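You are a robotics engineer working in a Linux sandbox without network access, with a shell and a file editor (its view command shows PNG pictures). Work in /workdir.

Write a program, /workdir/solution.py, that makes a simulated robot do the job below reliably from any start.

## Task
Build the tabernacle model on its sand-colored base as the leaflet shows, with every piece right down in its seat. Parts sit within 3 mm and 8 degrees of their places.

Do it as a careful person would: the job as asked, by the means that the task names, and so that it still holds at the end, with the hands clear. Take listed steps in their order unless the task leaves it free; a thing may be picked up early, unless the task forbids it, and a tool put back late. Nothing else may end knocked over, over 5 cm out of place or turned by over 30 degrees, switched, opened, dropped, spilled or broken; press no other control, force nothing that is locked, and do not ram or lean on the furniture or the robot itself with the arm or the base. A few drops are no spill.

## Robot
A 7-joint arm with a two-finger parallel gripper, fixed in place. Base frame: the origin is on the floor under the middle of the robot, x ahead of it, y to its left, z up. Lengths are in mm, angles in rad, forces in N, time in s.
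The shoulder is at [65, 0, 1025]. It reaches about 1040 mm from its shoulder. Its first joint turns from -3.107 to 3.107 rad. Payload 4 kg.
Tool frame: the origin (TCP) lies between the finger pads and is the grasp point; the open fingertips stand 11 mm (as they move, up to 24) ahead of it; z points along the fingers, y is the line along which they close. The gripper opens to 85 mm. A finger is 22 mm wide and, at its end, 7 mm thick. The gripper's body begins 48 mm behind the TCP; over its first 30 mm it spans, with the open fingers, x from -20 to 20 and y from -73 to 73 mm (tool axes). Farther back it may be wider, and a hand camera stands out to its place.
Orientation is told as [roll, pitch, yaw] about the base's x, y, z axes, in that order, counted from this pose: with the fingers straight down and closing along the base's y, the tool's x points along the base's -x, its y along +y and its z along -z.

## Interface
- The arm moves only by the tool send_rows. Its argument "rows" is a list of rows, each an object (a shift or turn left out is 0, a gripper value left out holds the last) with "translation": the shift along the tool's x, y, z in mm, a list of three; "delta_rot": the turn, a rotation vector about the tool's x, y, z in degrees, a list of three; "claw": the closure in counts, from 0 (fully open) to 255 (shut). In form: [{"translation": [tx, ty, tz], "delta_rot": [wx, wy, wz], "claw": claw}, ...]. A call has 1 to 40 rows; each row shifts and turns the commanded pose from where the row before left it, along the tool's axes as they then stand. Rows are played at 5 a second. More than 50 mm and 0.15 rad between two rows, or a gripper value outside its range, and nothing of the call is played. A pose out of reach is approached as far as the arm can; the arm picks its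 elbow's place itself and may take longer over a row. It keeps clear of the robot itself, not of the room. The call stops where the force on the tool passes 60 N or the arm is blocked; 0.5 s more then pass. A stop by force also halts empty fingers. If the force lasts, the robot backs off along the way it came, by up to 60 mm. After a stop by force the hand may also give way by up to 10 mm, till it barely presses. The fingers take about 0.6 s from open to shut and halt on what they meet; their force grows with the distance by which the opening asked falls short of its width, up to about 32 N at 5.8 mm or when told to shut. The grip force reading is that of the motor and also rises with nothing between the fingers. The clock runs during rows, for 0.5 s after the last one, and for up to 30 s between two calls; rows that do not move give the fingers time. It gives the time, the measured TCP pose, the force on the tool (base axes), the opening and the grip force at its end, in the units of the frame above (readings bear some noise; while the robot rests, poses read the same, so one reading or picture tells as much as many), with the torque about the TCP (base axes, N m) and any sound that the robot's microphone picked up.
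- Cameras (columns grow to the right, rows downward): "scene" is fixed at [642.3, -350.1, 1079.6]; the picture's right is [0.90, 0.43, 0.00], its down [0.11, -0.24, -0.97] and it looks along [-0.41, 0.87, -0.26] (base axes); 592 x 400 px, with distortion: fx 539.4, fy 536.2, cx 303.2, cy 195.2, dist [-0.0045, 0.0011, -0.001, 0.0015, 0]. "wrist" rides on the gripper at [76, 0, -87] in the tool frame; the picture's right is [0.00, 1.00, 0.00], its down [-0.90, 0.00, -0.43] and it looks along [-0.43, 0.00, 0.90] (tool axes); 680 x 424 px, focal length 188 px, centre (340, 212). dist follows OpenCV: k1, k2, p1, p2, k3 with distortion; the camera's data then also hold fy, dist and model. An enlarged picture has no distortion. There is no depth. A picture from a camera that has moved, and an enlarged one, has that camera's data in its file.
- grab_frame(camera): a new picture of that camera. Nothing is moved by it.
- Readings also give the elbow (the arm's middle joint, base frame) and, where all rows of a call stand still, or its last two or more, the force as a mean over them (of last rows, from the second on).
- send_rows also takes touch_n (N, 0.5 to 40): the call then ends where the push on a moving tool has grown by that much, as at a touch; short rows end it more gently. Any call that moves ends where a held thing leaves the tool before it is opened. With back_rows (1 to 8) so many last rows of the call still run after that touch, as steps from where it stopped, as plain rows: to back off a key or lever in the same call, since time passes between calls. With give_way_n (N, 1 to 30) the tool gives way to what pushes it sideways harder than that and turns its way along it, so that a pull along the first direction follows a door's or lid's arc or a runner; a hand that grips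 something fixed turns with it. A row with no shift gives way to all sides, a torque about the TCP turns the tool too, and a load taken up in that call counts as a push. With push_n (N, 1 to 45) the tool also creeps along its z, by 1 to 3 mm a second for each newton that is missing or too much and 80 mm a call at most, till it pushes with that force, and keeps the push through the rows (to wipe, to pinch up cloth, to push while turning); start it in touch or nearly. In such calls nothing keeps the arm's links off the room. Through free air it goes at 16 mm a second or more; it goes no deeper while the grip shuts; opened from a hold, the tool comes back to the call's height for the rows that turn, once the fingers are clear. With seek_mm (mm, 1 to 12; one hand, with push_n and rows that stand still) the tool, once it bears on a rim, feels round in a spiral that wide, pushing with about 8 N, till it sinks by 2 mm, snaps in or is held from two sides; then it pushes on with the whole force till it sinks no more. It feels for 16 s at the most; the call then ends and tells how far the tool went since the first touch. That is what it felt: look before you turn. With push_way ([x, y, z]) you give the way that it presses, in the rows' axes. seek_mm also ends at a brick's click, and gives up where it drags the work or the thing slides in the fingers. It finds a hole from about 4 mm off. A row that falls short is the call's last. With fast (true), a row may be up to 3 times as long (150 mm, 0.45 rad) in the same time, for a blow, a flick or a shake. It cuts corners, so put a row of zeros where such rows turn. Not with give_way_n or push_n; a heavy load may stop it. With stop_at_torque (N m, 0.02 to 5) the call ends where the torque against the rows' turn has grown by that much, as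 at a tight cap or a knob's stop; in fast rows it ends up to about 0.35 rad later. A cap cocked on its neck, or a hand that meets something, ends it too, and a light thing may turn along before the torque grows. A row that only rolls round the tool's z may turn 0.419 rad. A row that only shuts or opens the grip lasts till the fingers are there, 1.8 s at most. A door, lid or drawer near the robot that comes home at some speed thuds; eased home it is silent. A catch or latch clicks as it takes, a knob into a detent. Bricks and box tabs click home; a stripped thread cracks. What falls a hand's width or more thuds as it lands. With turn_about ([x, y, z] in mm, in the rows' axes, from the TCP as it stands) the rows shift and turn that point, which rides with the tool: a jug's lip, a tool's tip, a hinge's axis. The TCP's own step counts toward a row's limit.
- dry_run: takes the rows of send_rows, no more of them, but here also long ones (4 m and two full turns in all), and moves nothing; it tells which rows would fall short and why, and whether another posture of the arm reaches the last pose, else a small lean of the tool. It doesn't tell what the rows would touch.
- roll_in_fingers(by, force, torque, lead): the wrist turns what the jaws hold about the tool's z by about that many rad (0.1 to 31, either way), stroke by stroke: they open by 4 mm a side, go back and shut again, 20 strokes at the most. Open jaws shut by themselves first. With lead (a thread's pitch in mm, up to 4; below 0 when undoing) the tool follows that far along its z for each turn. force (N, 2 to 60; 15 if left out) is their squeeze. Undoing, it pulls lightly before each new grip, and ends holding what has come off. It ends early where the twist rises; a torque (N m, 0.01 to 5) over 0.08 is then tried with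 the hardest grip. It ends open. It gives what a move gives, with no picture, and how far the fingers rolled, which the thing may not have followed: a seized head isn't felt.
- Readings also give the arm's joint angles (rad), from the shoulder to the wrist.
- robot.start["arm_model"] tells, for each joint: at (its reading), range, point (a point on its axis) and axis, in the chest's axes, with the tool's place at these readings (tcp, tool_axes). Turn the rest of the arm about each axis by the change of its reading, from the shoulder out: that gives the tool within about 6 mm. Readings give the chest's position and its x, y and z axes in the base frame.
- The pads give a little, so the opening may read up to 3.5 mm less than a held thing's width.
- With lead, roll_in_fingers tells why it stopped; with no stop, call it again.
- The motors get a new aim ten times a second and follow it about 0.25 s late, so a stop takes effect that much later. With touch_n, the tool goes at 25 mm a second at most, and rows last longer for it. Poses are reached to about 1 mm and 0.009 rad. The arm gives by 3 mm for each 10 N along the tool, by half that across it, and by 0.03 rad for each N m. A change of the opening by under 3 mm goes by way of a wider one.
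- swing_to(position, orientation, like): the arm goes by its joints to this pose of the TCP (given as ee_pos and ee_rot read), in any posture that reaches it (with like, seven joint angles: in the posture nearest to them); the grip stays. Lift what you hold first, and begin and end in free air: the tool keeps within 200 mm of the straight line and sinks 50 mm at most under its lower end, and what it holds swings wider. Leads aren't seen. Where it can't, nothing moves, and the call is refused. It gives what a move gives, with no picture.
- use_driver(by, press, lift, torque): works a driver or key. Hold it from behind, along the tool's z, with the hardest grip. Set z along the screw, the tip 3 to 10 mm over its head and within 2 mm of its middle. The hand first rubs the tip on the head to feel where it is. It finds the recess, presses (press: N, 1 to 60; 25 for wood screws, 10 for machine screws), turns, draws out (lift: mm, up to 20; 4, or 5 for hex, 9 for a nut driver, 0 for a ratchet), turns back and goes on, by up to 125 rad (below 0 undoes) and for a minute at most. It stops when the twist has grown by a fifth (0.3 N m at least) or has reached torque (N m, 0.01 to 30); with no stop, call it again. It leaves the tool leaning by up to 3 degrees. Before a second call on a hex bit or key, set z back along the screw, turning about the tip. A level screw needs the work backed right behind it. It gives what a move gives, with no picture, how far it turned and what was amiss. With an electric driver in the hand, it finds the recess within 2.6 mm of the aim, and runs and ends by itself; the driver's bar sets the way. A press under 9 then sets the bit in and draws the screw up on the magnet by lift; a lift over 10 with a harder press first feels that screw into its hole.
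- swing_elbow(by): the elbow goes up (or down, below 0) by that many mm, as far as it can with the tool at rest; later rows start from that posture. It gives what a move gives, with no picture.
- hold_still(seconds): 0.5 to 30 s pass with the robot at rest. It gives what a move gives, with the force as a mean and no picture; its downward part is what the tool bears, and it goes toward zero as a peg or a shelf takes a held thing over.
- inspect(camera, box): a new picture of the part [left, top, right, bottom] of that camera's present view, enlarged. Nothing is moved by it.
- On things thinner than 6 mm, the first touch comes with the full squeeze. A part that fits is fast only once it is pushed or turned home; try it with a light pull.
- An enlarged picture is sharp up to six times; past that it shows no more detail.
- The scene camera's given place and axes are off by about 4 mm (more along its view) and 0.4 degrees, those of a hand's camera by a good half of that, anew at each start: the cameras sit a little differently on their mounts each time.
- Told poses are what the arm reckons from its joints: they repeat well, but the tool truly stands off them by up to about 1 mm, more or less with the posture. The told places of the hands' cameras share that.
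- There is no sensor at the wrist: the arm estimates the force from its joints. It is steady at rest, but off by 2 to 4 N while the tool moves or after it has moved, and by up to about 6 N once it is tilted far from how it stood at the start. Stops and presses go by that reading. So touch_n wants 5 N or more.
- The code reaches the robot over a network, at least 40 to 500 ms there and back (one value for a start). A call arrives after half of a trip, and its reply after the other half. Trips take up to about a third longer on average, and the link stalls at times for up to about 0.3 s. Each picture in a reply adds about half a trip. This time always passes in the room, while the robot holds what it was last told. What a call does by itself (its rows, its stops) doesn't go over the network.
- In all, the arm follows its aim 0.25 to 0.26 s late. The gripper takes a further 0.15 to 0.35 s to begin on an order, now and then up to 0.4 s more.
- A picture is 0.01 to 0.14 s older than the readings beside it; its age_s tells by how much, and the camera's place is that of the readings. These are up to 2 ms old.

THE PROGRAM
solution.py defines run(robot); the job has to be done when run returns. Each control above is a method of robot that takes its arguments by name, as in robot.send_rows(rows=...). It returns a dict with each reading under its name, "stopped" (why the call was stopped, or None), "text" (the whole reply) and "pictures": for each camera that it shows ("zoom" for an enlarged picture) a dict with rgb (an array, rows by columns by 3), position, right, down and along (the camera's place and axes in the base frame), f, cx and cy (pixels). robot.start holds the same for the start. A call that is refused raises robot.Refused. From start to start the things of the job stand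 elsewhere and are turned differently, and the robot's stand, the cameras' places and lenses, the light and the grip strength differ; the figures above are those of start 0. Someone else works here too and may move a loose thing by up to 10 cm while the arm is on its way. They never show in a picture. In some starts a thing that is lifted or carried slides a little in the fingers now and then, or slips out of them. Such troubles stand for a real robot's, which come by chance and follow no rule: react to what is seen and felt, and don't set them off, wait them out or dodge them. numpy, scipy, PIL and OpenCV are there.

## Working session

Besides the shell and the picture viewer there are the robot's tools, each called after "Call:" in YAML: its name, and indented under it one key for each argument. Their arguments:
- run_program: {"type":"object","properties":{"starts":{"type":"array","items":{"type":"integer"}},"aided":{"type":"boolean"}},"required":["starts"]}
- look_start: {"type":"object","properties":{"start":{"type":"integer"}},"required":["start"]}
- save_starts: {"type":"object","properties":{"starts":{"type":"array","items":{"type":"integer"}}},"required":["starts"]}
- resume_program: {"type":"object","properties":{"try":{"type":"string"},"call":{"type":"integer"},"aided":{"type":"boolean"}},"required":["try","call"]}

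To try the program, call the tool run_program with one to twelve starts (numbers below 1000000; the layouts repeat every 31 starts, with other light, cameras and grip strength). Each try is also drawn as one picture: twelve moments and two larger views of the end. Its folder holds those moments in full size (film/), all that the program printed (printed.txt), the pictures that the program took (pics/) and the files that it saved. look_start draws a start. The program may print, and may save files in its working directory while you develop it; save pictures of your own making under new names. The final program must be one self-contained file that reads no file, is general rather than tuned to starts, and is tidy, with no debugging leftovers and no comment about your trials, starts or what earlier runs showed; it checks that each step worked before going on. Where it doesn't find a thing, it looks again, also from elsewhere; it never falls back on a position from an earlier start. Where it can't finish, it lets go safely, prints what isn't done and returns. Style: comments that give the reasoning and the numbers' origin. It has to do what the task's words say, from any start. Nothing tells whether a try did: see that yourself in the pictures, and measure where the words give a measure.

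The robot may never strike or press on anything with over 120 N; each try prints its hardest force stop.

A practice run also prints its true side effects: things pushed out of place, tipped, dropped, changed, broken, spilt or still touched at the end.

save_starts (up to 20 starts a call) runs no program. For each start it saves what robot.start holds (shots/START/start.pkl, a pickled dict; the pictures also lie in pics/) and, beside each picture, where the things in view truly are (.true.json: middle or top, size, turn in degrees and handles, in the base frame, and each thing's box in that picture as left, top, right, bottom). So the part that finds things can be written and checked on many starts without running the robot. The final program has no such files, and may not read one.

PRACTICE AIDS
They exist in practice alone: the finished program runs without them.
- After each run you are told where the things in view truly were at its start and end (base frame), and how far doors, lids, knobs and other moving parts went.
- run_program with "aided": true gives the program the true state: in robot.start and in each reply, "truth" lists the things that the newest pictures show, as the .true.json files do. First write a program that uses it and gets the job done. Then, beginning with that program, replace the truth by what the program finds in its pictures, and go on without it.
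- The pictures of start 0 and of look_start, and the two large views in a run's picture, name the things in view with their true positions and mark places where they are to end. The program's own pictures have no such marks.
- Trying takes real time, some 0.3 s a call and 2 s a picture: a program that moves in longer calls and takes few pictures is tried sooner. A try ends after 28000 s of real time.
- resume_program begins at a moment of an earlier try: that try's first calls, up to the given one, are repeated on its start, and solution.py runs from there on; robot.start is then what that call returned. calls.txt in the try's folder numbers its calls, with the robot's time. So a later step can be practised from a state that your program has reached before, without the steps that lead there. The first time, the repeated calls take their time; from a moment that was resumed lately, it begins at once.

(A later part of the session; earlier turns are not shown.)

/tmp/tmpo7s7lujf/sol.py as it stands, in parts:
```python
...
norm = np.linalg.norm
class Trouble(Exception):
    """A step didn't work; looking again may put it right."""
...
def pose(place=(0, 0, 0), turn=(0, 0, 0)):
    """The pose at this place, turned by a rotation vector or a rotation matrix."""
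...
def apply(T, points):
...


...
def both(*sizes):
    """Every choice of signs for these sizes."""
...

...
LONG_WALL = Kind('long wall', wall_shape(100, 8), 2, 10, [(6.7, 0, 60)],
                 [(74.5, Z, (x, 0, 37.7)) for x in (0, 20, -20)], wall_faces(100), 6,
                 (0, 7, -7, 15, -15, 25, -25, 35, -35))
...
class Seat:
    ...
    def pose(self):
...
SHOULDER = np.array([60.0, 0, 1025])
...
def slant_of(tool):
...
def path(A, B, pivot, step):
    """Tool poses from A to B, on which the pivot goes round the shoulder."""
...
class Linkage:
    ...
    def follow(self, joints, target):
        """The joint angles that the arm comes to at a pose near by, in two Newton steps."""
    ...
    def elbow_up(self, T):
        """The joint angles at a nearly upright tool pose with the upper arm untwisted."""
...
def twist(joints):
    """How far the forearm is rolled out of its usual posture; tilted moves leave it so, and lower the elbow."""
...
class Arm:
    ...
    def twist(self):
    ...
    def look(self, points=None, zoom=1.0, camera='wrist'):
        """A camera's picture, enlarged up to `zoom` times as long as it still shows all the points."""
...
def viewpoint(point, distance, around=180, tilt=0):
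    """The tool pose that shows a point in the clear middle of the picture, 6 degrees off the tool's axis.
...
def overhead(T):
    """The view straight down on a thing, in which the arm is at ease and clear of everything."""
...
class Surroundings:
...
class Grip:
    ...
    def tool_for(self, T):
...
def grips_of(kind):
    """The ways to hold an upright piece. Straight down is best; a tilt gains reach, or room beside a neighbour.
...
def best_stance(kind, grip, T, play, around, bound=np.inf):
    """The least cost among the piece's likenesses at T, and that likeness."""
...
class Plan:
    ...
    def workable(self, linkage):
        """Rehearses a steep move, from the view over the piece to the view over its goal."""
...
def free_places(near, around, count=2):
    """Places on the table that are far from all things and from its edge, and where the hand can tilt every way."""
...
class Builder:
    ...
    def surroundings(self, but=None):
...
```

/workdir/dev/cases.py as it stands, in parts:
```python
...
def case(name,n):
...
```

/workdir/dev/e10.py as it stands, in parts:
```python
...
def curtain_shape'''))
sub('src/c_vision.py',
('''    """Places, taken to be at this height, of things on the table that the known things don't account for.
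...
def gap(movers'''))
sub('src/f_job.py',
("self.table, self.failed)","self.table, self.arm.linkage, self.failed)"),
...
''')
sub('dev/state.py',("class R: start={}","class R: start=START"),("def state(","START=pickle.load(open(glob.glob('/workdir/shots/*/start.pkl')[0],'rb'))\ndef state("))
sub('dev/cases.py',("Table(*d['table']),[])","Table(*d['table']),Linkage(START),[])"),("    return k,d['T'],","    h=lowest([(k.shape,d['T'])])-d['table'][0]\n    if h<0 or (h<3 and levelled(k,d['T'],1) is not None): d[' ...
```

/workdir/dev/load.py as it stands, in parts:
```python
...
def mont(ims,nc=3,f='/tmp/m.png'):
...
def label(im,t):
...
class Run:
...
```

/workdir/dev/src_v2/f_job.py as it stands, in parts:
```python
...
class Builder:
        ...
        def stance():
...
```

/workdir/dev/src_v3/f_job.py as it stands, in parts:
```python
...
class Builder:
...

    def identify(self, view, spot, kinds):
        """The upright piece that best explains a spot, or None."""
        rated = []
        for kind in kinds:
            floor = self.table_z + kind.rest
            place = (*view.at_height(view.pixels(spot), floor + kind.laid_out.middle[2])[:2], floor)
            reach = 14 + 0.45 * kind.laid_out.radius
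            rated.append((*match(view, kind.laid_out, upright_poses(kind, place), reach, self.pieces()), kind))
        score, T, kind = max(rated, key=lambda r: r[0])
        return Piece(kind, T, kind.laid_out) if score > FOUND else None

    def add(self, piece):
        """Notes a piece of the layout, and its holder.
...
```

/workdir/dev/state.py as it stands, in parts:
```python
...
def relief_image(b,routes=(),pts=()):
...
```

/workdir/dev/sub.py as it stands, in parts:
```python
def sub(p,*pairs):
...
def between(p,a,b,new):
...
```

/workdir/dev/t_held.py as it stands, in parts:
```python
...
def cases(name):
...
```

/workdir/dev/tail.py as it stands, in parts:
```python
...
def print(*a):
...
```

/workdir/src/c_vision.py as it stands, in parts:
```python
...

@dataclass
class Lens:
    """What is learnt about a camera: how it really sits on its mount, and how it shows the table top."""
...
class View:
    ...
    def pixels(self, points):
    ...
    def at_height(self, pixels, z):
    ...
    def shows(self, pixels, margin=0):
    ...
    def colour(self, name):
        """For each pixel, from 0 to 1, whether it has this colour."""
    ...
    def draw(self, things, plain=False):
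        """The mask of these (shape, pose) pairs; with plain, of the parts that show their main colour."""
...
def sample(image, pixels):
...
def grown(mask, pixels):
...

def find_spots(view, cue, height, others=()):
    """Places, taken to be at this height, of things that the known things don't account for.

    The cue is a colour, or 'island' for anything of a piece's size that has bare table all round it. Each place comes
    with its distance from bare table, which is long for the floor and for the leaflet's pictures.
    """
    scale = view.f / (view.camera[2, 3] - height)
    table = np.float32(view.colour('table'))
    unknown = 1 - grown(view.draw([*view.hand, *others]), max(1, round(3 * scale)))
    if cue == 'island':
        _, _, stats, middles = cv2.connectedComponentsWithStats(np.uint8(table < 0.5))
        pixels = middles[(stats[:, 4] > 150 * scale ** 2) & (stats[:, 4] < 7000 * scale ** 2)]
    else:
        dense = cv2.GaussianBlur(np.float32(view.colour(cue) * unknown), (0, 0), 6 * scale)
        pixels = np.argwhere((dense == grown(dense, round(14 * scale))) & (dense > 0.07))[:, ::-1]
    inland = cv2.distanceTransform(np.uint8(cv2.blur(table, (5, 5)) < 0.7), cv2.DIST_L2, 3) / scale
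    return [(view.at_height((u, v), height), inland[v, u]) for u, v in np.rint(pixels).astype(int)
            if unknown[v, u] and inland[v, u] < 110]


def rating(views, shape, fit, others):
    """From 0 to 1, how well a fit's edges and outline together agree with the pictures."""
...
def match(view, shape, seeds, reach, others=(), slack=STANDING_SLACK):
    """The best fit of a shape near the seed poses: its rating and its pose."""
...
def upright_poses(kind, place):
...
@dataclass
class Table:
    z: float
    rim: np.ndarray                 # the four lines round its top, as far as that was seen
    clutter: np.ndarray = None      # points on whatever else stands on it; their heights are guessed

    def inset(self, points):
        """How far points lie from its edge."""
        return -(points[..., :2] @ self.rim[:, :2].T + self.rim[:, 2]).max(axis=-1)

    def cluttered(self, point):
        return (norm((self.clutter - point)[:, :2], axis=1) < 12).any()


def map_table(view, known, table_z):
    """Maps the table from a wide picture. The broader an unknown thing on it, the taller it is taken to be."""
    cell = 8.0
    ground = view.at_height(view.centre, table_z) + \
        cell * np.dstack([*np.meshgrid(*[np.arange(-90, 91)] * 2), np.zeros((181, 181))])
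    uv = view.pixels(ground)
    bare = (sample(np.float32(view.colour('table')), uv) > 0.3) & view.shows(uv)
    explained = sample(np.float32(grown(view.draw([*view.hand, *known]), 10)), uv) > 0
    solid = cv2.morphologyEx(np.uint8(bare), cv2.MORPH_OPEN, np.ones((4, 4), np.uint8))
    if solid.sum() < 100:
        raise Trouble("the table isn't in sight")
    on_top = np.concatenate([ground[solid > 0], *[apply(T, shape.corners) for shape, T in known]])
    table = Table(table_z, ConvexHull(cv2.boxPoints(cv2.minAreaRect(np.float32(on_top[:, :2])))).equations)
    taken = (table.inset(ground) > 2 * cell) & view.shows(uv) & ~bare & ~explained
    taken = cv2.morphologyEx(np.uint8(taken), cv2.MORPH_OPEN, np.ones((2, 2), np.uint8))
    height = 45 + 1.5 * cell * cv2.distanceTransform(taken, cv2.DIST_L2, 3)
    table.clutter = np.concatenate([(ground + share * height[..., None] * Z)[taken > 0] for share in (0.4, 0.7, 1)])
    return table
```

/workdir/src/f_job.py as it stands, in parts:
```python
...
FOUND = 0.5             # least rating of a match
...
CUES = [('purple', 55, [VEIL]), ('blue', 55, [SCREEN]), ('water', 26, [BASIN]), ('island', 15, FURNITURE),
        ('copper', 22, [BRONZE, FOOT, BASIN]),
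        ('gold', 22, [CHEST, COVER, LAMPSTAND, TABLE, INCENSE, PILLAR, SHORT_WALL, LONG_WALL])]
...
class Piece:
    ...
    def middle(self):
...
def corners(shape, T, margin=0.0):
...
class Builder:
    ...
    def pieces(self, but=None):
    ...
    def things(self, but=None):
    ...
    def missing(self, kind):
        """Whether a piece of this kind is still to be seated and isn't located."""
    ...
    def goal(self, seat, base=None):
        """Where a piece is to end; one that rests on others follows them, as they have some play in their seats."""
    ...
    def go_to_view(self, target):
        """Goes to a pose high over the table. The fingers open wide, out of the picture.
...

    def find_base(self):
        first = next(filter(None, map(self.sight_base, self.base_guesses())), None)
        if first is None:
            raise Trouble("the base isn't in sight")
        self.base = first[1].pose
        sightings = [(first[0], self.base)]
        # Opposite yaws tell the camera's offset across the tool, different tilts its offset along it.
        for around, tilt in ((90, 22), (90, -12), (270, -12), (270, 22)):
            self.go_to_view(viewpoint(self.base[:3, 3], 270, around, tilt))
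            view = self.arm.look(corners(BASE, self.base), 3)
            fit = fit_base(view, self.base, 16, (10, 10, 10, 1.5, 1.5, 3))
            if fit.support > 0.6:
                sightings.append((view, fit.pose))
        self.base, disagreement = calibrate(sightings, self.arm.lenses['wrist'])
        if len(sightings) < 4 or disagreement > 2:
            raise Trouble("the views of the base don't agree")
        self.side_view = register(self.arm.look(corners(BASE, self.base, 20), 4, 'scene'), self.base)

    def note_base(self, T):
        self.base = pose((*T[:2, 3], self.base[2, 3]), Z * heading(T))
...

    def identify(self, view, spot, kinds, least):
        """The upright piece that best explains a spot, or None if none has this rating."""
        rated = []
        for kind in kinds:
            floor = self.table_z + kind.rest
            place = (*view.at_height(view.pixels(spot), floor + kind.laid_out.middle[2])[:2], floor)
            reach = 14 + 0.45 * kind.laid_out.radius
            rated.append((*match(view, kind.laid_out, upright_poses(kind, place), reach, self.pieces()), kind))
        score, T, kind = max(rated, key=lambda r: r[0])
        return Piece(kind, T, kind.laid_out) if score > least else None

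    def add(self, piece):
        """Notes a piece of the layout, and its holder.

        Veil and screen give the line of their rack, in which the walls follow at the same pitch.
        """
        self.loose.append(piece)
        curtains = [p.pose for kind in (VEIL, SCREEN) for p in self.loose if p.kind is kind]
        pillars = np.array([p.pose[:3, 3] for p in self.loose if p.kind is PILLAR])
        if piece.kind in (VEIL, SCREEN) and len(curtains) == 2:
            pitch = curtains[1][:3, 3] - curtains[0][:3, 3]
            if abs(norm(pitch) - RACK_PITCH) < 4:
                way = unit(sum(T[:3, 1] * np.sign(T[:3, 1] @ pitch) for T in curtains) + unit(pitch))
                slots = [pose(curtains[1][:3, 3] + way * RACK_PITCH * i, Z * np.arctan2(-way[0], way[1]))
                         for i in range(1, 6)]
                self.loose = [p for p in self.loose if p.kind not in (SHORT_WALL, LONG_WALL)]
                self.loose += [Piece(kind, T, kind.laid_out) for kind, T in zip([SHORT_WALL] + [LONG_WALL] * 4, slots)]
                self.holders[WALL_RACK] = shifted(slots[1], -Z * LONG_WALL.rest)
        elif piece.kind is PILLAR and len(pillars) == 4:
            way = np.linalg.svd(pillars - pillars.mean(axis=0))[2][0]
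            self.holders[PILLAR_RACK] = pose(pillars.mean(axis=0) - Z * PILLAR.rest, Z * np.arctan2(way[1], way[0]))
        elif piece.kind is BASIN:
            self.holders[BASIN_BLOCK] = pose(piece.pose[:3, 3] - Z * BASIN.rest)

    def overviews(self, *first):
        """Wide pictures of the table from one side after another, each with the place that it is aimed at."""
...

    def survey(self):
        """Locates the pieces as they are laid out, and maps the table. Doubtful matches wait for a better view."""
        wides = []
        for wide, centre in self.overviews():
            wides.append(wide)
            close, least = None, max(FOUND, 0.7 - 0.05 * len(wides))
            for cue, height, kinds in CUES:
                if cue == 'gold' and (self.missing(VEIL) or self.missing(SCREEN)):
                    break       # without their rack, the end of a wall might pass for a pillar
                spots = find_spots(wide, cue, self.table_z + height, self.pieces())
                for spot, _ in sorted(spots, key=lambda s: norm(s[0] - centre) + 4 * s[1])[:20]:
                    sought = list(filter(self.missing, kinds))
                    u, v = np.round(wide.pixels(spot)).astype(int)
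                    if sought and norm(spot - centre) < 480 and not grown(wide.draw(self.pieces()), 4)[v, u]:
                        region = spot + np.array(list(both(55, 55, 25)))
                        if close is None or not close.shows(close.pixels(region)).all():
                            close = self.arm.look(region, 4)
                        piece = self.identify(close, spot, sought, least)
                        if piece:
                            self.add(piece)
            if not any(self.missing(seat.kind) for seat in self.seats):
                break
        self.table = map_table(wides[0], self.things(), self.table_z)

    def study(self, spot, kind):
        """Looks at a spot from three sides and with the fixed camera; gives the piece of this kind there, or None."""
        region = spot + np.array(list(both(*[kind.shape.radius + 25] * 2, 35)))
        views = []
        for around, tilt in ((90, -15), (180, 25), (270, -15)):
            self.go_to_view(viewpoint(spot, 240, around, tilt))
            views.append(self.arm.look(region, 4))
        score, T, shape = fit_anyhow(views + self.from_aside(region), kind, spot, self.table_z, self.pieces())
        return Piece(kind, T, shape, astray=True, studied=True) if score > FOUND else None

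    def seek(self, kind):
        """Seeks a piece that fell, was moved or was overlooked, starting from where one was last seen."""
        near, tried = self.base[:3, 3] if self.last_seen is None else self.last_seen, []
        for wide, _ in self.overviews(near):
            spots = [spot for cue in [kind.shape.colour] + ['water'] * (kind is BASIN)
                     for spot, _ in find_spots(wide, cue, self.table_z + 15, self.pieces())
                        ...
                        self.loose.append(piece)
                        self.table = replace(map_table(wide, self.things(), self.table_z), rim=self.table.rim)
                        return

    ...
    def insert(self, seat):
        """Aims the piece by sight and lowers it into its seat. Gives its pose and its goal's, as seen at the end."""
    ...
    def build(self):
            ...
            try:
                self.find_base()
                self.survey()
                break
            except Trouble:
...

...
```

```bash
cd /workdir/dev; cat state.py load.py sub.py story.sh lg.sh; ls; ls ../runs | tail -20; cat ov.py | head -30; ls ../shots | head -40
```

```text
from load import *
KINDS={s.kind.name:s.kind for s in leaflet_order()}
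START=pickle.load(open(glob.glob('/workdir/shots/*/start.pkl')[0],'rb'))
def state(name,upto=0):
    r=Run(name)
    class R: start=START
    b=Builder(R()); b.base=r.base; first=None
    for m in re.finditer(r'\[(\d+)\] FOUND (.*?) \[(.*?)\] (\S+)',r.log.split('PLAN')[0]):
        k=KINDS[m.group(2)]; b.add(Piece(k,pose([float(x) for x in m.group(3).split()],Z*rad(float(m.group(4)))),k.laid_out)); first=first or int(m.group(1))
    n=max(i for i in r.file if i<first and r.calls[i-1][1]['box'][2]-r.calls[i-1][1]['box'][0]>670)
    b.table=map_table(r.view(n),b.things(),b.table_z)
    for s in b.seats[:upto]: do(b,s)
    return b
def do(b,s):
    p=min((p for p in b.loose if p.kind is s.kind),key=lambda p:norm(p.pose[:2,3]-SHOULDER[:2])); b.loose.remove(p); b.seated[s]=s.pose
def relief_image(b,routes=(),pts=()):
    around=b.surroundings(); r=Relief(around,b.base[:3,3],0); im=cv2.applyColorMap((r.heights*2.5).clip(0,255).astype(np.uint8),cv2.COLORMAP_VIRIDIS)[...,::-1].copy()
    g=r.origin+r.cell*np.moveaxis(np.indices(r.heights.shape),0,-1); im[around.table.inset(g)<0]=30
    im=cv2.resize(im,None,fx=2,fy=2,interpolation=0)
    px=lambda q:tuple(int(x) for x in (2*(q[:2]-r.origin)/r.cell)[::-1])
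    for p in routes:
        for q in p: cv2.circle(im,px(q),1,(255,int(np.clip(255-3*(q[2]-b.table_z-19),0,255)),0),-1)
    for q in pts: cv2.circle(im,px(q),6,(255,255,255),1)
    return im[200:800,200:800][::-1,::-1]
import glob,pickle,time,sys,json
src=''.join(open(f).read() for f in sorted(glob.glob('/workdir/src/[a-y]_*.py')))
import tempfile; _d=tempfile.mkdtemp(); open(_d+'/sol.py','w').write(src); sys.path.insert(0,_d)
import sol
from sol import *
np.set_printoptions(suppress=True,precision=2,linewidth=170)
def overlay(view,things,others=(),k=1,col=(255,0,0),im=None):
    if im is None: im=cv2.resize(view.rgb.clip(0,255).astype(np.uint8),None,fx=k,fy=k,interpolation=cv2.INTER_CUBIC)
    for sh,T in things:
        p=view.edges(sh,T,others)[0]
        for u in view.pixels(apply(T,p)): 
            u=(u+.5)*k-.5; cv2.circle(im,(int(round(u[0])),int(round(u[1]))),0 if k<2 else 1,col,-1)
    return im
def mont(ims,nc=3,f='/tmp/m.png'):
    h=max(i.shape[0] for i in ims); w=max(i.shape[1] for i in ims)
    W=np.zeros((h*((len(ims)+nc-1)//nc),w*nc,3),np.uint8)
    for j,i in enumerate(ims): W[j//nc*h:j//nc*h+i.shape[0],j%nc*w:j%nc*w+i.shape[1]]=i
    cv2.imwrite(f,W[...,::-1])
def label(im,t):
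    im=np.ascontiguousarray(im); cv2.putText(im,t,(3,14),0,.45,(0,0,0),3); cv2.putText(im,t,(3,14),0,.45,(255,255,255),1); return im
def six(T): return np.r_[T[:3,3],np.degrees(cv2.Rodrigues(T[:3,:3].copy())[0].ravel())]
import re
def seq(f):
    f=open(f,'rb'); out=[]
    while True:
        try: out.append(pickle.load(f))
        except Exception: return out
class Run:
    def __init__(s,name):
        s.dir=glob.glob('/workdir/runs/'+name)[0]
        s.calls=seq(s.dir+'/calls.seq') if glob.glob(s.dir+'/calls.seq') else pickle.load(open(s.dir+'/calls.pkl','rb'))[1]
        files=sorted(glob.glob(s.dir+'/pics/*_zoom.png'),key=lambda f:int(f.split('/')[-1].split('_')[0]))
        idx=[i+1 for i,c in enumerate(s.calls) if c[0]=='inspect']
        s.file=dict(zip(idx,files)); s.log=open(s.dir+'/log.txt').read()
        v=[float(x) for x in re.findall(r'-?\d+\.?\d*(?:e-?\d+)?',re.search(r'CAL (.*)',s.log).group(1))]
        s.lens=Lens(pose(v[:3],rad(v[3:6])),np.array(v[13:15])); s.base=pose(v[6:9],rad(v[9:12]))
        m=re.search(r'SCENE (.*)',s.log)
        if m:
            u=[float(x) for x in re.findall(r'-?\d+\.?\d*(?:e-?\d+)?',m.group(1))]; s.scene=Lens(pose(u[:3],rad(u[3:6])),np.array(u[6:8]),u[8])
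        if len(v)>15: s.lens.brightness=v[15]
        else: learn_cast(s.view(min(s.file)),s.lens)
    def view(s,n):
        r=s.calls[n-1][2]; p=dict(r['pictures']['zoom']); p['rgb']=cv2.imread(s.file[n])[...,::-1]
        w=[c[2]['gripper_width'] for c in s.calls[:n] if 'gripper_width' in c[2]][-1]
        cam=s.calls[n-1][1]['camera']
        if cam=='scene':
            rec=[c[2] for c in s.calls[:n] if 'ee_pos' in c[2]][-1]
            return View.of(p,s.scene,pose(rec['ee_pos'],Rotation.from_euler('xyz',rec['ee_rot']).as_matrix())@DOWN,w)
        return View.of(p,s.lens,camera_of(p)@inverse(CAMERA_ON_TOOL),w)
    def truth(s,n,name):
        for k in range(n,0,-1):
            t=s.calls[k-1][2].get('truth')
            if t: return [x for x in t if x['name']==name]
def true_pose(t,shape):
    return pose(np.array(t['centre'])-Z*shape.high[2]/2,Z*rad(t['yaw']))
def dec(x,view):
    if isinstance(x,str) and x=='@view': return view
    if isinstance(x,str) and x.startswith('@'): return eval(x[1:],sol.__dict__)
    if isinstance(x,list): return [dec(y,view) for y in x]
    return x
def vis(r,fn,pick=lambda n,a,o:True):
    last=None
    for n,f,a,o in pickle.load(open(r.dir+'/vis.pkl','rb')):
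        if f==fn and pick(n,a,o):
            if last is None or last[0]!=n: last=n,r.view(n)
            yield n,dec(a,last[1]),o
def sub(p,*pairs):
    p='/workdir/'+p; s=open(p).read()
    for a,b in pairs:
        assert s.count(a)==1,(p,s.count(a),a); s=s.replace(a,b)
    open(p,'w').write(s)
def between(p,a,b,new):
    p='/workdir/'+p; s=open(p).read(); i=s.index(a); j=s.index(b,i) if b else len(s)
    open(p,'w').write(s[:i]+new+s[j:])
#!/bin/bash
# story.sh run from to : recovery events only, repeats folded
awk -v a=${2:-0} -v b=${3:-99999} '{n=substr($1,2)+0; if (n>=a && n<=b) print}' /workdir/runs/$1/log.txt | grep -E "INJECT|PRINT|ANYHOW|STAGE|PLAN.*None|REFUSED|${4:-XXXX}" | sed 's/  */ /g; s/\[ /[/g; s/ \]/]/g; s/ spot.*//; s/\(\.[0-9]\)[0-9]\]/\1]/g' | grep -v "injected drop" | awk '{k=$0; gsub(/[-0-9. ]+/,"",k); c[k]++; if ($2=="INJECT") delete c; if (c[k]<=3) print}' | cut -c1-150
#!/bin/bash
# lg.sh run from to
awk -v a=$2 -v b=$3 '{n=substr($1,2)+0; if (n>=a && n<=b) print}' /workdir/runs/$1/log.txt | sed 's/send_rows/sr/; s/the force on the tool changed.*/touch/; s/  */ /g; s/\[ /[/g; s/ \]/]/g; s/ t[0-9]\.[0-9]$//' | grep -v "${4:-XXXX}" | cut -c1-150
basefit.py
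build.sh
cal.pkl
cases
cases.py
e10.py
e11.py
e12.py
e13.py
e2.py
e3.py
e4.py
e5.py
e6.py
e7.py
e8.py
e9.py
endstate.py
geo.py
iksim.py
ins.py
jt.py
lg.sh
lib0.py
load.py
mont.py
ov.py
replay.py
src_v2
src_v3
state.py
story.sh
sub.py
t_base.py
t_cal.py
t_cases.py
t_hand.py
t_held.py
t_plan.py
t_prof.py
t_rec.py
t_regrasp.py
t_route.py
t_tilt.py
t_tilt2.py
t_wall.py
tail.py
018_start1
018_start12
018_start13
018_start14
018_start15
018_start3
018_start5
018_start6
019_start0
019_start10
019_start16
019_start17
019_start18
019_start19
019_start2
019_start36
019_start37
019_start4
019_start46
019_start8
import sys,pickle,cv2,numpy as np,glob,re
# usage: ov.py run call-range|regex [nc] [size]
run=glob.glob('/workdir/runs/'+sys.argv[1]+'*')[0]
f=open(glob.glob(run+'/over.*')[0],'rb'); O=[]
while True:
    try: o=pickle.load(f); O+=o if isinstance(o,list) else [o]
    except Exception: break
sel=sys.argv[2]
if re.fullmatch(r'[\d,\-]+',sel):
    rs=[[int(x) for x in r.split('-')] for r in sel.split(',')]
    O=[o for o in O if any(r[0]<=o[0]<=r[-1] for r in rs)]
else: O=[o for o in O if re.search(sel,o[1])]
nc=int(sys.argv[3]) if len(sys.argv)>3 else 3; S=int(sys.argv[4]) if len(sys.argv)>4 else 400
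ims=[cv2.imdecode(o[2],1) for o in O][:40]
ims=[cv2.resize(i,None,fx=S/max(i.shape[:2]),fy=S/max(i.shape[:2]),interpolation=cv2.INTER_AREA) for i in ims]
h=max(i.shape[0] for i in ims); w=max(i.shape[1] for i in ims)
W=np.zeros((h*((len(ims)+nc-1)//nc),w*nc,3),np.uint8)
for j,i in enumerate(ims): W[j//nc*h:j//nc*h+i.shape[0],j%nc*w:j%nc*w+i.shape[1]]=i
cv2.imwrite('/tmp/m.png',W); print(len(ims),W.shape)
0
1
10
11
12
13
14
15
16
17
18
19
2
3
4
5
6
7
8
9
```

```bash
cd /workdir/dev; cat cases.py; cat t_regrasp.py; grep -n "PLAN\|PRINT" ../runs/019_start37/log.txt | tail -30
```

```text
from state import *
import os
def anyrec(r,n): return [a for a in seq(r.dir+'/any.seq') if a[0]==n][0]
def others_of(rec):
    out=[]
    for name,_,T in rec[4]:
        k=KINDS[name]; up=tilt_of(T)<2
        sh=k.seated if up and abs(T[2,3]-748)<1.5 or (up and k in (COVER,BASIN,VEIL,SCREEN) and T[2,3]>760) else k.laid_out if up and abs(T[2,3]-740-k.rest)<1.5 else k.shape
        out.append((sh,T))
    return out
def views_of(r,n):
    ns=[i for i in sorted(r.file) if n-7<i<=n]; return [r.view(i) for i in ns[-4:]]
def make(name,n):
    r=Run(name); b=state(name); rec=anyrec(r,n); k=KINDS[rec[1]]; oth=others_of(rec); V=views_of(r,n)
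    sc,T,sh=fit_anyhow(V,k,rec[2],rec[3],oth)
    H={id(WALL_RACK):'WALL_RACK',id(PILLAR_RACK):'PILLAR_RACK',id(BASIN_BLOCK):'BASIN_BLOCK'}
    def nm(s):
        for kk in KINDS.values():
            for a in ('shape','seated','laid_out'):
                if getattr(kk,a) is s: return kk.name,a
    d=dict(kind=k.name,T=T,score=sc,others=[(*nm(s),P) for s,P in oth],holders=[(H[id(s)],P) for s,P in b.holders.items()],base=b.base,table=(b.table.z,b.table.rim,b.table.clutter))
    os.makedirs('/workdir/dev/cases',exist_ok=True); pickle.dump(d,open('/workdir/dev/cases/%s_%d.pkl'%(name,n),'wb')); return d
def case(name,n):
    f='/workdir/dev/cases/%s_%d.pkl'%(name,n); d=pickle.load(open(f,'rb')) if os.path.exists(f) else make(name,n)
    k=KINDS[d['kind']]; things=[(BASE,d['base'])]+[(getattr(sol,s),P) for s,P in d['holders']]+[(getattr(KINDS[a],b),P) for a,b,P in d['others']]
    seats=[s for s in leaflet_order() if s.kind is k]
    seat=[s for s in seats if all(norm(P[:3,3]-apply(d['base'],s.place))>3 for _,P in things[1:])][0]
    h=lowest([(k.shape,d['T'])])-d['table'][0]
    if h<0 or (h<3 and levelled(k,d['T'],1) is not None): d['T']=shifted(d['T'],-Z*h)
    return k,d['T'],d['base']@seat.pose,Surroundings(things,Table(*d['table']),Linkage(START),[])
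CASES=[('018_start1',451),('018_start3',2448),('018_start5',386),('018_start5',684),('018_start5',729),('018_start6',393),('018_start6',1053),('018_start13',395),('018_start13',525),('018_start14',283),('018_start15',2153),('018_start15',2806)]
if __name__=='__main__':
    ims=[]
    for name,n in CASES:
        k,T,g,a=case(name,n); r=Run(name); v=views_of(r,n)[0]
        im=overlay(v,[(k.shape,T)]); ims.append(label(cv2.resize(im,(408,254),interpolation=cv2.INTER_AREA),'%s %d'%(name,n)))
        print(name,n,k.name,six(T),'r %.0f'%norm(T[:2,3]-SHOULDER[:2]),'inset %.0f'%a.table.inset(T[:3,3]),flush=True)
    mont(ims,3)
from state import *
name=sys.argv[1]; rng=np.random.default_rng(1); done=set(); half=int(sys.argv[2])
for i,s in enumerate(leaflet_order()):
    k=s.kind
    if k.name in done or k is SCREEN: continue
    done.add(k.name)
    if len(done)%2!=half or (sys.argv[3:] and not any(a in k.name for a in sys.argv[3:])): continue
    b=state(name,i); s=b.seats[i]; p=min((p for p in b.loose if p.kind is k),key=lambda p:norm(p.pose[:2,3]-SHOULDER[:2])); b.loose.remove(p)
    around=b.surroundings(); place=next(free_places(b.base[:3,3],around,1))
    for down in [d for d,a in k.undersides if d[2]>-.99][:4]:
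        T=pose(turn=Z*rng.uniform(0,6.3))@pose(turn=turn_onto(down,-Z))@pose(-k.shape.middle); T=shifted(T,(*place,b.table_z-lowest([(k.shape,T)])))
        t=time.time(); out=''
        for m in range(5):
            if plan_transfer(k,T,b.goal(s),around): out+='direct'; break
            pl=plan_regrasp(k,T,b.goal(s),around)
            if pl is None: out+='NONE'; break
            g=pl.grip; out+='%.0f w%g %.0f/%.0f g%.0f>%s; '%(pl.cost,g.width,*[180-tilt_of(g.tool_for(P)) for P in (pl.start,pl.goal)],g.cost,abs(pl.goal[2,:3]).round(1)*[1,1,np.sign(pl.goal[2,2])]); T=pl.goal
        print(k.name,-down.round(1),out,'t%.0f'%(time.time()-t),flush=True)
268:[174] PLAN pillar cost 0.1 w12 tilt 0 slide 0 lean 0.0/0.0 t0.1 rt553 [523.43 384.85 746.34]
302:[195] PLAN pillar cost 0.0 w12 tilt 0 slide 0 lean 0.0/0.0 t0.1 rt618 [558.36 411.33 746.34]
333:[215] PLAN pillar cost 0.1 w12 tilt 0 slide 0 lean 0.0/0.0 t0.1 rt682 [593.22 437.85 746.36]
364:[236] PLAN veil cost 1.0 w13 tilt 0 slide 0 lean 0.0/0.0 t0.1 rt756 [ 74.5  612.26 746.18]
396:[257] PLAN door screen cost 2.7 w13 tilt 0 slide 0 lean 0.0/0.0 t0.1 rt837 [100.18 645.43 746.2 ]
430:[278] PLAN bronze altar cost 1.3 w38 tilt 0 slide 0 lean 0.0/0.0 t0.1 rt913 [354.52 362.67 739.95]
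461:[298] PLAN laver foot cost 0.4 w16.5 tilt 0 slide 0 lean 0.0/0.0 t0.2 rt974 [547.14 309.81 740.31]
487:[318] PLAN laver basin cost 2.3 w30 tilt 0 slide 0 lean 0.0/0.0 t0.4 rt1037 [479.6  272.13 744.36]
513:[338] PLAN short wall cost 0.2 w6.7 tilt 0 slide 0 lean 0.0/0.0 t0.1 rt1107 [125.76 678.74 746.16]
546:[358] PLAN long wall cost 2.4 w6.7 tilt 10 slide -7 lean 0.0/0.0 t0.1 rt1201 [151.34 712.05 746.13]
582:[378] PLAN long wall cost 1.6 w6.7 tilt 20 slide 0 lean 0.0/0.0 t0.1 rt1296 [176.92 745.36 746.09]
621:[399] PLAN long wall cost 8.5 w6.7 tilt 20 slide 15 lean 3.2/0.0 t0.7 rt1393 [202.5  778.67 746.05]
637:[409] PRINT long wall: injected drop
654:[430] PLAN long wall cost 1.6 w6.7 tilt 0 slide -7 lean 0.0/0.0 t0.1 rt1500 [143.27 579.15 739.89]
689:[450] PLAN long wall None t0.8
690:[450] PLAN long wall None t10.2
691:[450] PLAN long wall None t0.4
692:[450] PLAN long wall None t9.0
693:[450] PRINT long wall: there is no way to grip it
702:[457] PLAN long wall None t0.7
703:[457] PLAN long wall None t9.3
704:[457] PLAN long wall None t0.4
705:[457] PLAN long wall None t8.7
706:[457] PRINT long wall: there is no way to grip it
715:[464] PLAN long wall None t0.6
716:[464] PLAN long wall None t9.0
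717:[464] PLAN long wall None t0.3
718:[464] PLAN long wall None t8.8
719:[464] PRINT long wall: there is no way to grip it
720:[464] PRINT GAVE UP long wall
```

```bash
cd /workdir/dev; cp -r ../src src_v4a; python3 - <<'E'
from sub import *
between('src/c_vision.py','@dataclass\nclass Table:',None,'''class Table:
    """A map of the table top from wide pictures: its edge, and the clutter on it that is no part of the job."""
    cell = 8.0
    UNSEEN, COVERED, TAKEN, BARE = range(4)     # what is known of a cell; of two sightings the later-named one holds

    def __init__(self, z, views, known):
        """known are the things of the job, as (shape, pose) pairs."""
        self.z = z
        self.ground = views[0].at_height(views[0].centre, z) + \\
            self.cell * np.dstack([*np.meshgrid(*[np.arange(-90, 91)] * 2), np.zeros((181, 181))])
        states = [self.sighting(view, known) for view in views]
        bare = cv2.morphologyEx(np.uint8(states[0] == self.BARE), cv2.MORPH_OPEN, np.ones((4, 4), np.uint8)) > 0
        if bare.sum() < 100:
            raise Trouble("the table isn't in sight")
        on_top = np.concatenate([self.ground[bare], *[apply(T, shape.corners) for shape, T in known]])
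        self.rim = ConvexHull(cv2.boxPoints(cv2.minAreaRect(np.float32(on_top[:, :2])))).equations
        self.clutter = self.clutter_of(np.max(states, axis=0))

    def sighting(self, view, known):
        uv = view.pixels(self.ground)
        hand, covered = (sample(grown(view.draw(things), 10), uv) > 0 for things in (view.hand, known))
        bare = sample(np.float32(view.colour('table')), uv) > 0.3
        return np.select([hand | ~view.shows(uv), bare, covered], [self.UNSEEN, self.BARE, self.COVERED], self.TAKEN)

    def clutter_of(self, states):
        """Points on whatever stands, or may stand, on the table. The broader a thing, the taller it is taken to be."""
        taken = np.isin(states, (self.UNSEEN, self.TAKEN)) & (self.inset(self.ground) > 2 * self.cell)
        taken = cv2.morphologyEx(np.uint8(taken), cv2.MORPH_OPEN, np.ones((2, 2), np.uint8))
        height = 45 + 1.5 * self.cell * cv2.distanceTransform(taken, cv2.DIST_L2, 3)
        return np.concatenate([(self.ground + share * height[..., None] * Z)[taken > 0] for share in (0.4, 0.7, 1)])

    def inset(self, points):
        """How far points lie from its edge."""
        return -(points[..., :2] @ self.rim[:, :2].T + self.rim[:, 2]).max(axis=-1)

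    def cluttered(self, point):
        return (norm((self.clutter - point)[:, :2], axis=1) < 12).any()
''')
sub('src/c_vision.py',
("def find_spots(view, cue, height, others=()):","def find_spots(view, cue, height, others=()):"),
("""        dense = cv2.GaussianBlur(np.float32(view.colour(cue) * unknown), (0, 0), 6 * scale)
""","""        blur = 16 if cue in ('purple', 'blue') else 6       # wide enough for the spot to come to the thing's middle
        dense = cv2.GaussianBlur(np.float32(view.colour(cue) * unknown), (0, 0), blur * scale)
"""))
between('src/f_job.py','    def identify(','    def add(','''    def identify(self, view, spot, kinds):
        """The upright piece that best explains a spot, after its rating."""
        rated = []
        for kind in kinds:
            floor = self.table_z + kind.rest
            place = (*view.at_height(view.pixels(spot), floor + kind.laid_out.middle[2])[:2], floor)
            reach = 14 + 0.45 * kind.laid_out.radius
            score, T = match(view, kind.laid_out, upright_poses(kind, place), reach, self.pieces())
            rated.append((score, Piece(kind, T, kind.laid_out)))
        return max(rated, key=lambda r: r[0])

''')
between('src/f_job.py','    def survey(','    def study(','''    def recognise(self, wide, centre):
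        """Notes the pieces that are plain to see from where the arm stands. Gives the doubtful ones, the best first."""
        close, doubtful = None, []
        for cue, height, kinds in CUES:
            spots = find_spots(wide, cue, self.table_z + height, self.pieces())
            for spot, _ in sorted(spots, key=lambda s: norm(s[0] - centre) + 4 * s[1])[:20]:
                sought = list(filter(self.missing, kinds))
                u, v = np.round(wide.pixels(spot)).astype(int)
                if sought and norm(spot - centre) < 480 and not grown(wide.draw(self.pieces()), 4)[v, u]:
                    region = spot + np.array(list(both(55, 55, 25)))
                    if close is None or not close.shows(close.pixels(region)).all():
                        close = self.arm.look(region, 4)
                    score, piece = self.identify(close, spot, sought)
                    if score > FOUND + 0.15:
                        self.add(piece)
                    elif score > FOUND - 0.1:
                        doubtful.append((score, piece))
        return [piece for _, piece in sorted(doubtful, key=lambda d: -d[0])]

    def survey(self):
        """Locates the pieces as they are laid out, and maps the table. A doubtful match gets a closer look."""
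        wides = []
        for wide, centre in self.overviews():
            wides.append(wide)
            for guess in self.recognise(wide, centre)[:10]:
                if self.missing(guess.kind):
                    self.go_to_view(viewpoint(guess.middle, 240))
                    view = self.arm.look(corners(guess.shape, guess.pose, 35), 4)
                    kinds = {seat.kind for seat in self.seats if seat.kind.shape.colour == guess.shape.colour}
                    score, piece = self.identify(view, guess.middle, filter(self.missing, kinds))
                    if score > FOUND + 0.08:
                        self.add(piece)
            if len(wides) > 1 and not any(self.missing(seat.kind) for seat in self.seats):
                break
        self.table = Table(self.table_z, wides, self.things())

''')
sub('src/f_job.py',("""                        self.table = replace(map_table(wide, self.things(), self.table_z), rim=self.table.rim)
""",""))
E
grep -n "def state" -A9 state.py | head -3; python3 - <<'E'
import sys; sys.path.insert(0,'/workdir/dev')
from load import *
r=Run('019_start37')
for i,c in enumerate(r.calls[:40]):
    print(i+1,c[0],c[1].get('camera'),c[1].get('box'))
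E
```

```text
4:def state(name,upto=0):
5-    r=Run(name)
6-    class R: start=START
1 inspect scene [0, 0, 592, 400]
2 send_rows None None
3 inspect wrist [0, 0, 680, 424]
4 inspect wrist [216, 42, 503, 221]
5 send_rows None None
6 inspect wrist [118, 0, 568, 280]
7 send_rows None None
8 inspect wrist [169, 0, 572, 251]
9 send_rows None None
10 inspect wrist [170, 0, 574, 251]
11 send_rows None None
12 inspect wrist [118, 1, 566, 281]
13 inspect scene [117, 192, 334, 338]
14 send_rows None None
15 inspect wrist [0, 0, 340, 212]
16 inspect wrist [340, 0, 680, 212]
17 inspect wrist [0, 212, 340, 424]
18 inspect wrist [340, 212, 680, 424]
19 inspect wrist [101, 119, 271, 225]
20 inspect wrist [67, 87, 248, 200]
21 inspect wrist [363, 163, 533, 269]
22 inspect wrist [237, 139, 407, 245]
23 inspect wrist [201, 119, 371, 225]
24 inspect wrist [180, 145, 350, 251]
25 inspect wrist [233, 165, 403, 271]
26 inspect wrist [294, 154, 464, 260]
27 inspect wrist [387, 134, 557, 240]
28 inspect wrist [382, 113, 552, 219]
29 inspect wrist [401, 87, 571, 193]
30 inspect wrist [413, 52, 599, 168]
31 inspect wrist [92, 19, 297, 147]
32 inspect wrist [360, 0, 530, 106]
33 inspect wrist [71, 13, 280, 143]
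34 inspect wrist [440, 121, 610, 227]
35 inspect wrist [92, 0, 262, 106]
36 inspect wrist [462, 92, 632, 198]
37 inspect wrist [454, 125, 624, 231]
38 send_rows None None
39 inspect wrist [0, 0, 340, 212]
40 inspect wrist [340, 0, 680, 212]
```

```bash
cd /workdir/dev; python3 - <<'E'
from sub import *
between('dev/state.py','    n=max(i for i in r.file','    for s in b.seats[:upto]','''    b.wides=wides(r,int(re.search(r'\\[(\\d+)\\] PLAN',r.log).group(1)),first); b.table=Table(b.table_z,b.wides,b.things())
''')
sub('dev/state.py',('def state(','''def wides(r,end,first):
    out=[]
    for i in sorted(r.file):
        if i<end and r.calls[i-1][1]['box']==[0,0,340,212] and r.calls[i+2][1].get('box')==[340,212,680,424]:
            v=[r.view(i+k) for k in range(4)]; out.append(replace(v[0],rgb=np.vstack([np.hstack([v[0].rgb,v[1].rgb]),np.hstack([v[2].rgb,v[3].rgb])])))
    return out or [r.view(max(i for i in r.file if i<first and r.calls[i-1][1]['box'][2]-r.calls[i-1][1]['box'][0]>670))]
def state('''))
sub('dev/cases.py',("Surroundings(things,Table(*d['table']),","Surroundings(things,old_table(*d['table']),"),("def case(","def old_table(z,rim,clutter):\n    t=Table.__new__(Table); t.z,t.rim,t.clutter=z,rim,clutter; return t\ndef case("))
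E
cat > t_map.py <<'E'
from state import *
ims=[]
for n in sys.argv[1:]:
    b=state(n); ims.append(label(cv2.resize(relief_image(b,pts=[np.r_[p,0] for p in free_places(b.base[:3,3],b.surroundings())]),(400,400),interpolation=cv2.INTER_AREA),n+' %d'%len(b.wides)))
mont(ims,4)
E
python3 t_map.py 019_start{0,2,4,8,10,16,17,18,19,46,36,37}
```

```text
(no output)
```

View /tmp/m.png

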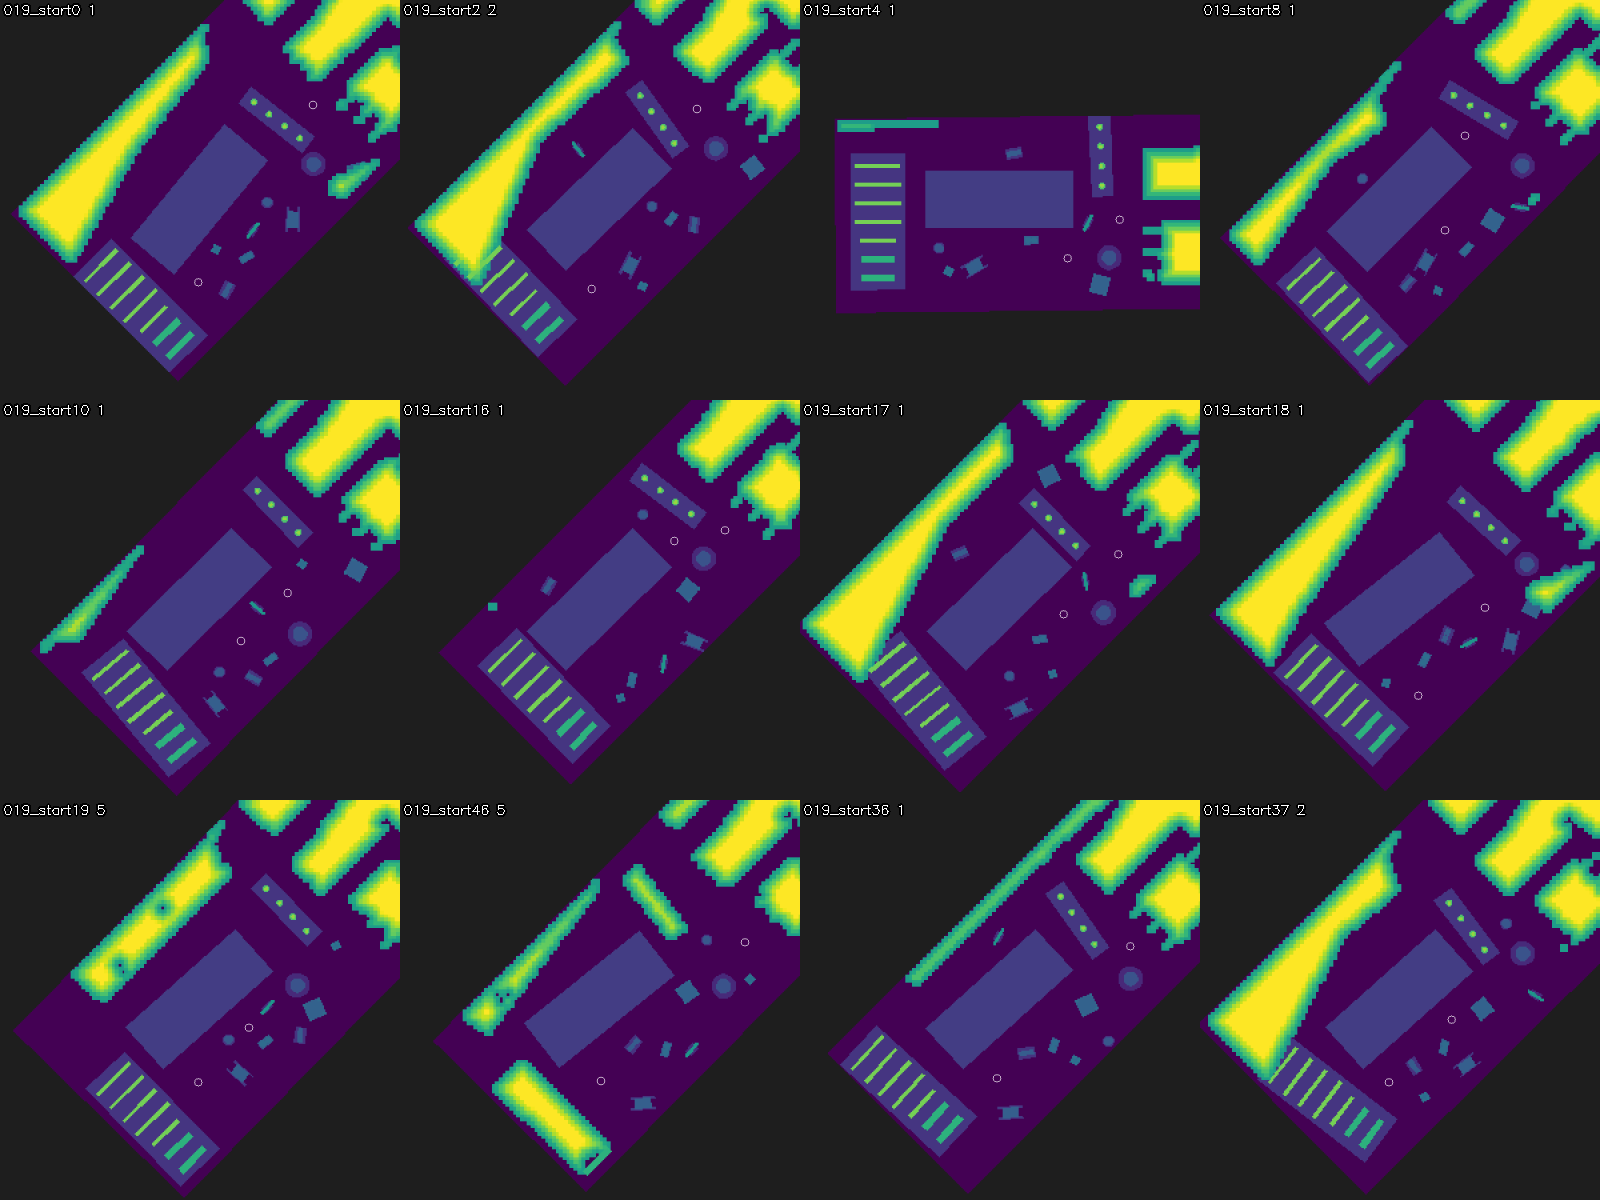

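```bash
cd /workdir/dev; python3 - <<'E'
from sub import *
between('src/c_vision.py','        states = [self.sighting(','    def sighting(','''        states = np.max([self.sighting(view, known) for view in views], axis=0)
        _, patches = cv2.connectedComponents(
            cv2.morphologyEx(np.uint8(states == self.BARE), cv2.MORPH_OPEN, np.ones((4, 4), np.uint8)))
        if (patches > 0).sum() < 100:
            raise Trouble("the table isn't in sight")
        bare = patches == np.bincount(patches[patches > 0]).argmax()
        on_top = np.concatenate([self.ground[bare], *[apply(T, shape.corners) for shape, T in known]])
        self.rim = ConvexHull(cv2.boxPoints(cv2.minAreaRect(np.float32(on_top[:, :2])))).equations
        self.clutter = self.clutter_of(states)

''')
sub('src/f_job.py',
("""    def find_base(self):
        first =""","""    def find_base(self):
        \"\"\"Locates the base and calibrates the cameras on it. Gives the wide pictures that were taken on the way.\"\"\"
        first ="""),
("        sightings = [(first[0], self.base)]\n","        sightings, wides = [(first[0], self.base)], []\n"),
("""                sightings.append((view, fit.pose))
""","""                sightings.append((view, fit.pose))
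            wides += [self.arm.look()] if tilt < 0 else []
"""),
("""4, 'scene'), self.base)
""","""4, 'scene'), self.base)
        return wides
"""),
("""    def survey(self):
        \"\"\"Locates the pieces as they are laid out, and maps the table. A doubtful match gets a closer look.\"\"\"
        wides = []
        for wide, centre in self.overviews():
            wides.append(wide)
""","""    def survey(self, wides):
        \"\"\"Locates the pieces as they are laid out, and maps the table. A doubtful match gets a closer look.\"\"\"
        for wide, centre in self.overviews():
            wides.append(wide)
"""),
("if len(wides) > 1 and not any(","if not any("),
("""                self.find_base()
                self.survey()
""","""                self.survey(self.find_base())
"""))
sub('src/c_vision.py',("""        self.ground = views[0].at_height(views[0].centre, z) + \\
""","""        self.ground = views[0].at_height(views[0].centre, z) + \\
"""))
E
python3 t_map.py 019_start{19,46,2,37}; cat > t_far.py <<'E'
from state import *
b=state('019_start37',18); s=b.seats[18]; p=[p for p in b.loose if p.kind is LONG_WALL][0]
around=b.surroundings(but=p); around.table.clutter=around.table.clutter[:1]
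print(p.pose[:3,3],norm(p.pose[:2,3]-SHOULDER[:2]))
L=around.linkage
for grip in grips_of(LONG_WALL):
    a,A=best_stance(LONG_WALL,grip,p.pose,6,around); c,C=best_stance(LONG_WALL,grip,b.goal(s),3.5,around)
    if A is not None and C is not None:
        plan=Plan(grip,A,C,0,6)
        poses=[overhead(A)]+[grip.stance(T,back) for T,backs in ((A,(100,0,30)),(C,(30,0,100))) for back in backs]+[overhead(C)]
        j=L.elbow_up(poses[0]); worst=(9,)
        for n,(P,Q) in enumerate(zip(poses,poses[1:])):
            for T in path(P,Q,grip.pivot,30):
                j=L.follow(j,T); m=abs(j-L.limits).min(axis=0); m[3]=9; worst=min(worst,(m.min().round(2),int(m.argmin()),n))
        print('slide %.0f slant %.0f cost %.1f %.1f %.1f'%(grip.centre[0],slant_of(grip.tool_for(A)),grip.cost,a,c),plan.workable(L),worst,j,twist(j))
E
python3 t_far.py
```

```text
[228.07 812.   746.23] 829.2098216596013
slide -0 slant 38 cost 2.3 16.8 0.4 False (np.float64(0.0), 2, 0) [ 1.59  1.12  1.91  1.05  1.84 -2.04 -2.46] 3.141592653589793
slide 0 slant 45 cost 2.7 11.8 1.2 False (np.float64(0.0), 1, 2) [ 1.11  1.28  3.05  1.05  0.01 -2.04 -3.05] 3.141592653589793
slide 7 slant 38 cost 3.6 15.5 0.9 False (np.float64(0.0), 2, 0) [ 1.59  1.12  1.91  1.05  1.84 -2.04 -2.46] 3.141592653589793
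slide -7 slant 38 cost 3.6 18.2 0.4 False (np.float64(0.0), 2, 0) [ 1.12  1.29  3.05  1.03  0.04 -2.04 -3.05] 3.141592653589793
slide 7 slant 45 cost 4.0 10.7 3.0 False (np.float64(0.0), 1, 1) [ 1.59  1.11  1.9   1.05 -1.29  2.04  0.68] 1.291584919837712
slide -7 slant 45 cost 4.0 13.0 0.6 False (np.float64(0.0), 0, 1) [ 1.11  1.28  3.05  1.04  0.02 -2.04 -3.05] 3.141592653589793
slide 15 slant 38 cost 4.2 14.0 2.7 False (np.float64(0.0), 2, 0) [ 1.59  1.11  1.9   1.05  1.85 -2.04 -2.46] 3.141592653589793
slide 15 slant 45 cost 4.6 9.5 3.7 False (np.float64(0.0), 0, 5) [ 1.62  0.93  1.54  1.06  2.15 -1.84  3.05] 3.141592653589793
slide -15 slant 45 cost 4.6 14.4 0.6 False (np.float64(0.0), 1, 1) [ 1.59  1.11  1.91  1.05  1.84 -2.04 -2.46] 3.141592653589793
slide 35 slant 30 cost 4.8 17.3 4.3 False (np.float64(0.0), 0, 1) [ 1.13  1.31 -3.05  0.98 -3.05  2.04  0.02] 3.05433
slide 25 slant 38 cost 4.8 12.4 3.3 False (np.float64(0.0), 2, 0) [ 1.59  1.11  1.9   1.05  1.85 -2.04 -2.46] 3.141592653589793
slide -25 slant 45 cost 5.2 16.3 0.5 False (np.float64(0.0), 1, 1) [ 1.12  1.29  3.05  1.03  0.05 -2.04 -3.05] 3.141592653589793
slide 35 slant 38 cost 5.2 10.8 5.5 False (np.float64(0.0), 1, 1) [ 1.59  1.11  1.89  1.05  1.85 -2.04 -2.46] 3.141592653589793
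slide -0 slant 45 cost 5.4 12.3 1.1 False (np.float64(0.0), 2, 0) [ 0.83  1.25  3.05  0.88 -0.86 -2.04  2.62] 3.141592653589793
slide -35 slant 30 cost 6.6 17.8 4.6 False (np.float64(0.0), 0, 6) [-2.11 -0.6  -3.05  1.04 -3.05 -1.5   3.05] 3.141592653589793
slide 7 slant 45 cost 6.7 13.5 0.6 False (np.float64(0.0), 2, 0) [ 0.82  1.25  3.05  0.88 -0.87 -2.04  2.62] 3.141592653589793
slide -7 slant 45 cost 6.7 11.2 2.8 False (np.float64(0.0), 2, 0) [ 0.83  1.25  3.05  0.88 -0.86 -2.04  2.62] 3.141592653589793
slide 15 slant 45 cost 7.3 15.0 0.6 False (np.float64(0.0), 2, 0) [ 0.82  1.25  3.05  0.88 -0.87 -2.04  2.62] 3.141592653589793
slide -15 slant 45 cost 7.3 10.0 7.6 False (np.float64(0.0), 0, 5) [ 3.05 -0.89  1.58  1.3   0.91  1.73 -0.71] 0.9080482534300757
slide 25 slant 45 cost 7.9 16.9 0.6 False (np.float64(0.0), 2, 0) [ 0.82  1.25  3.05  0.88 -0.88 -2.04  2.62] 3.141592653589793
```

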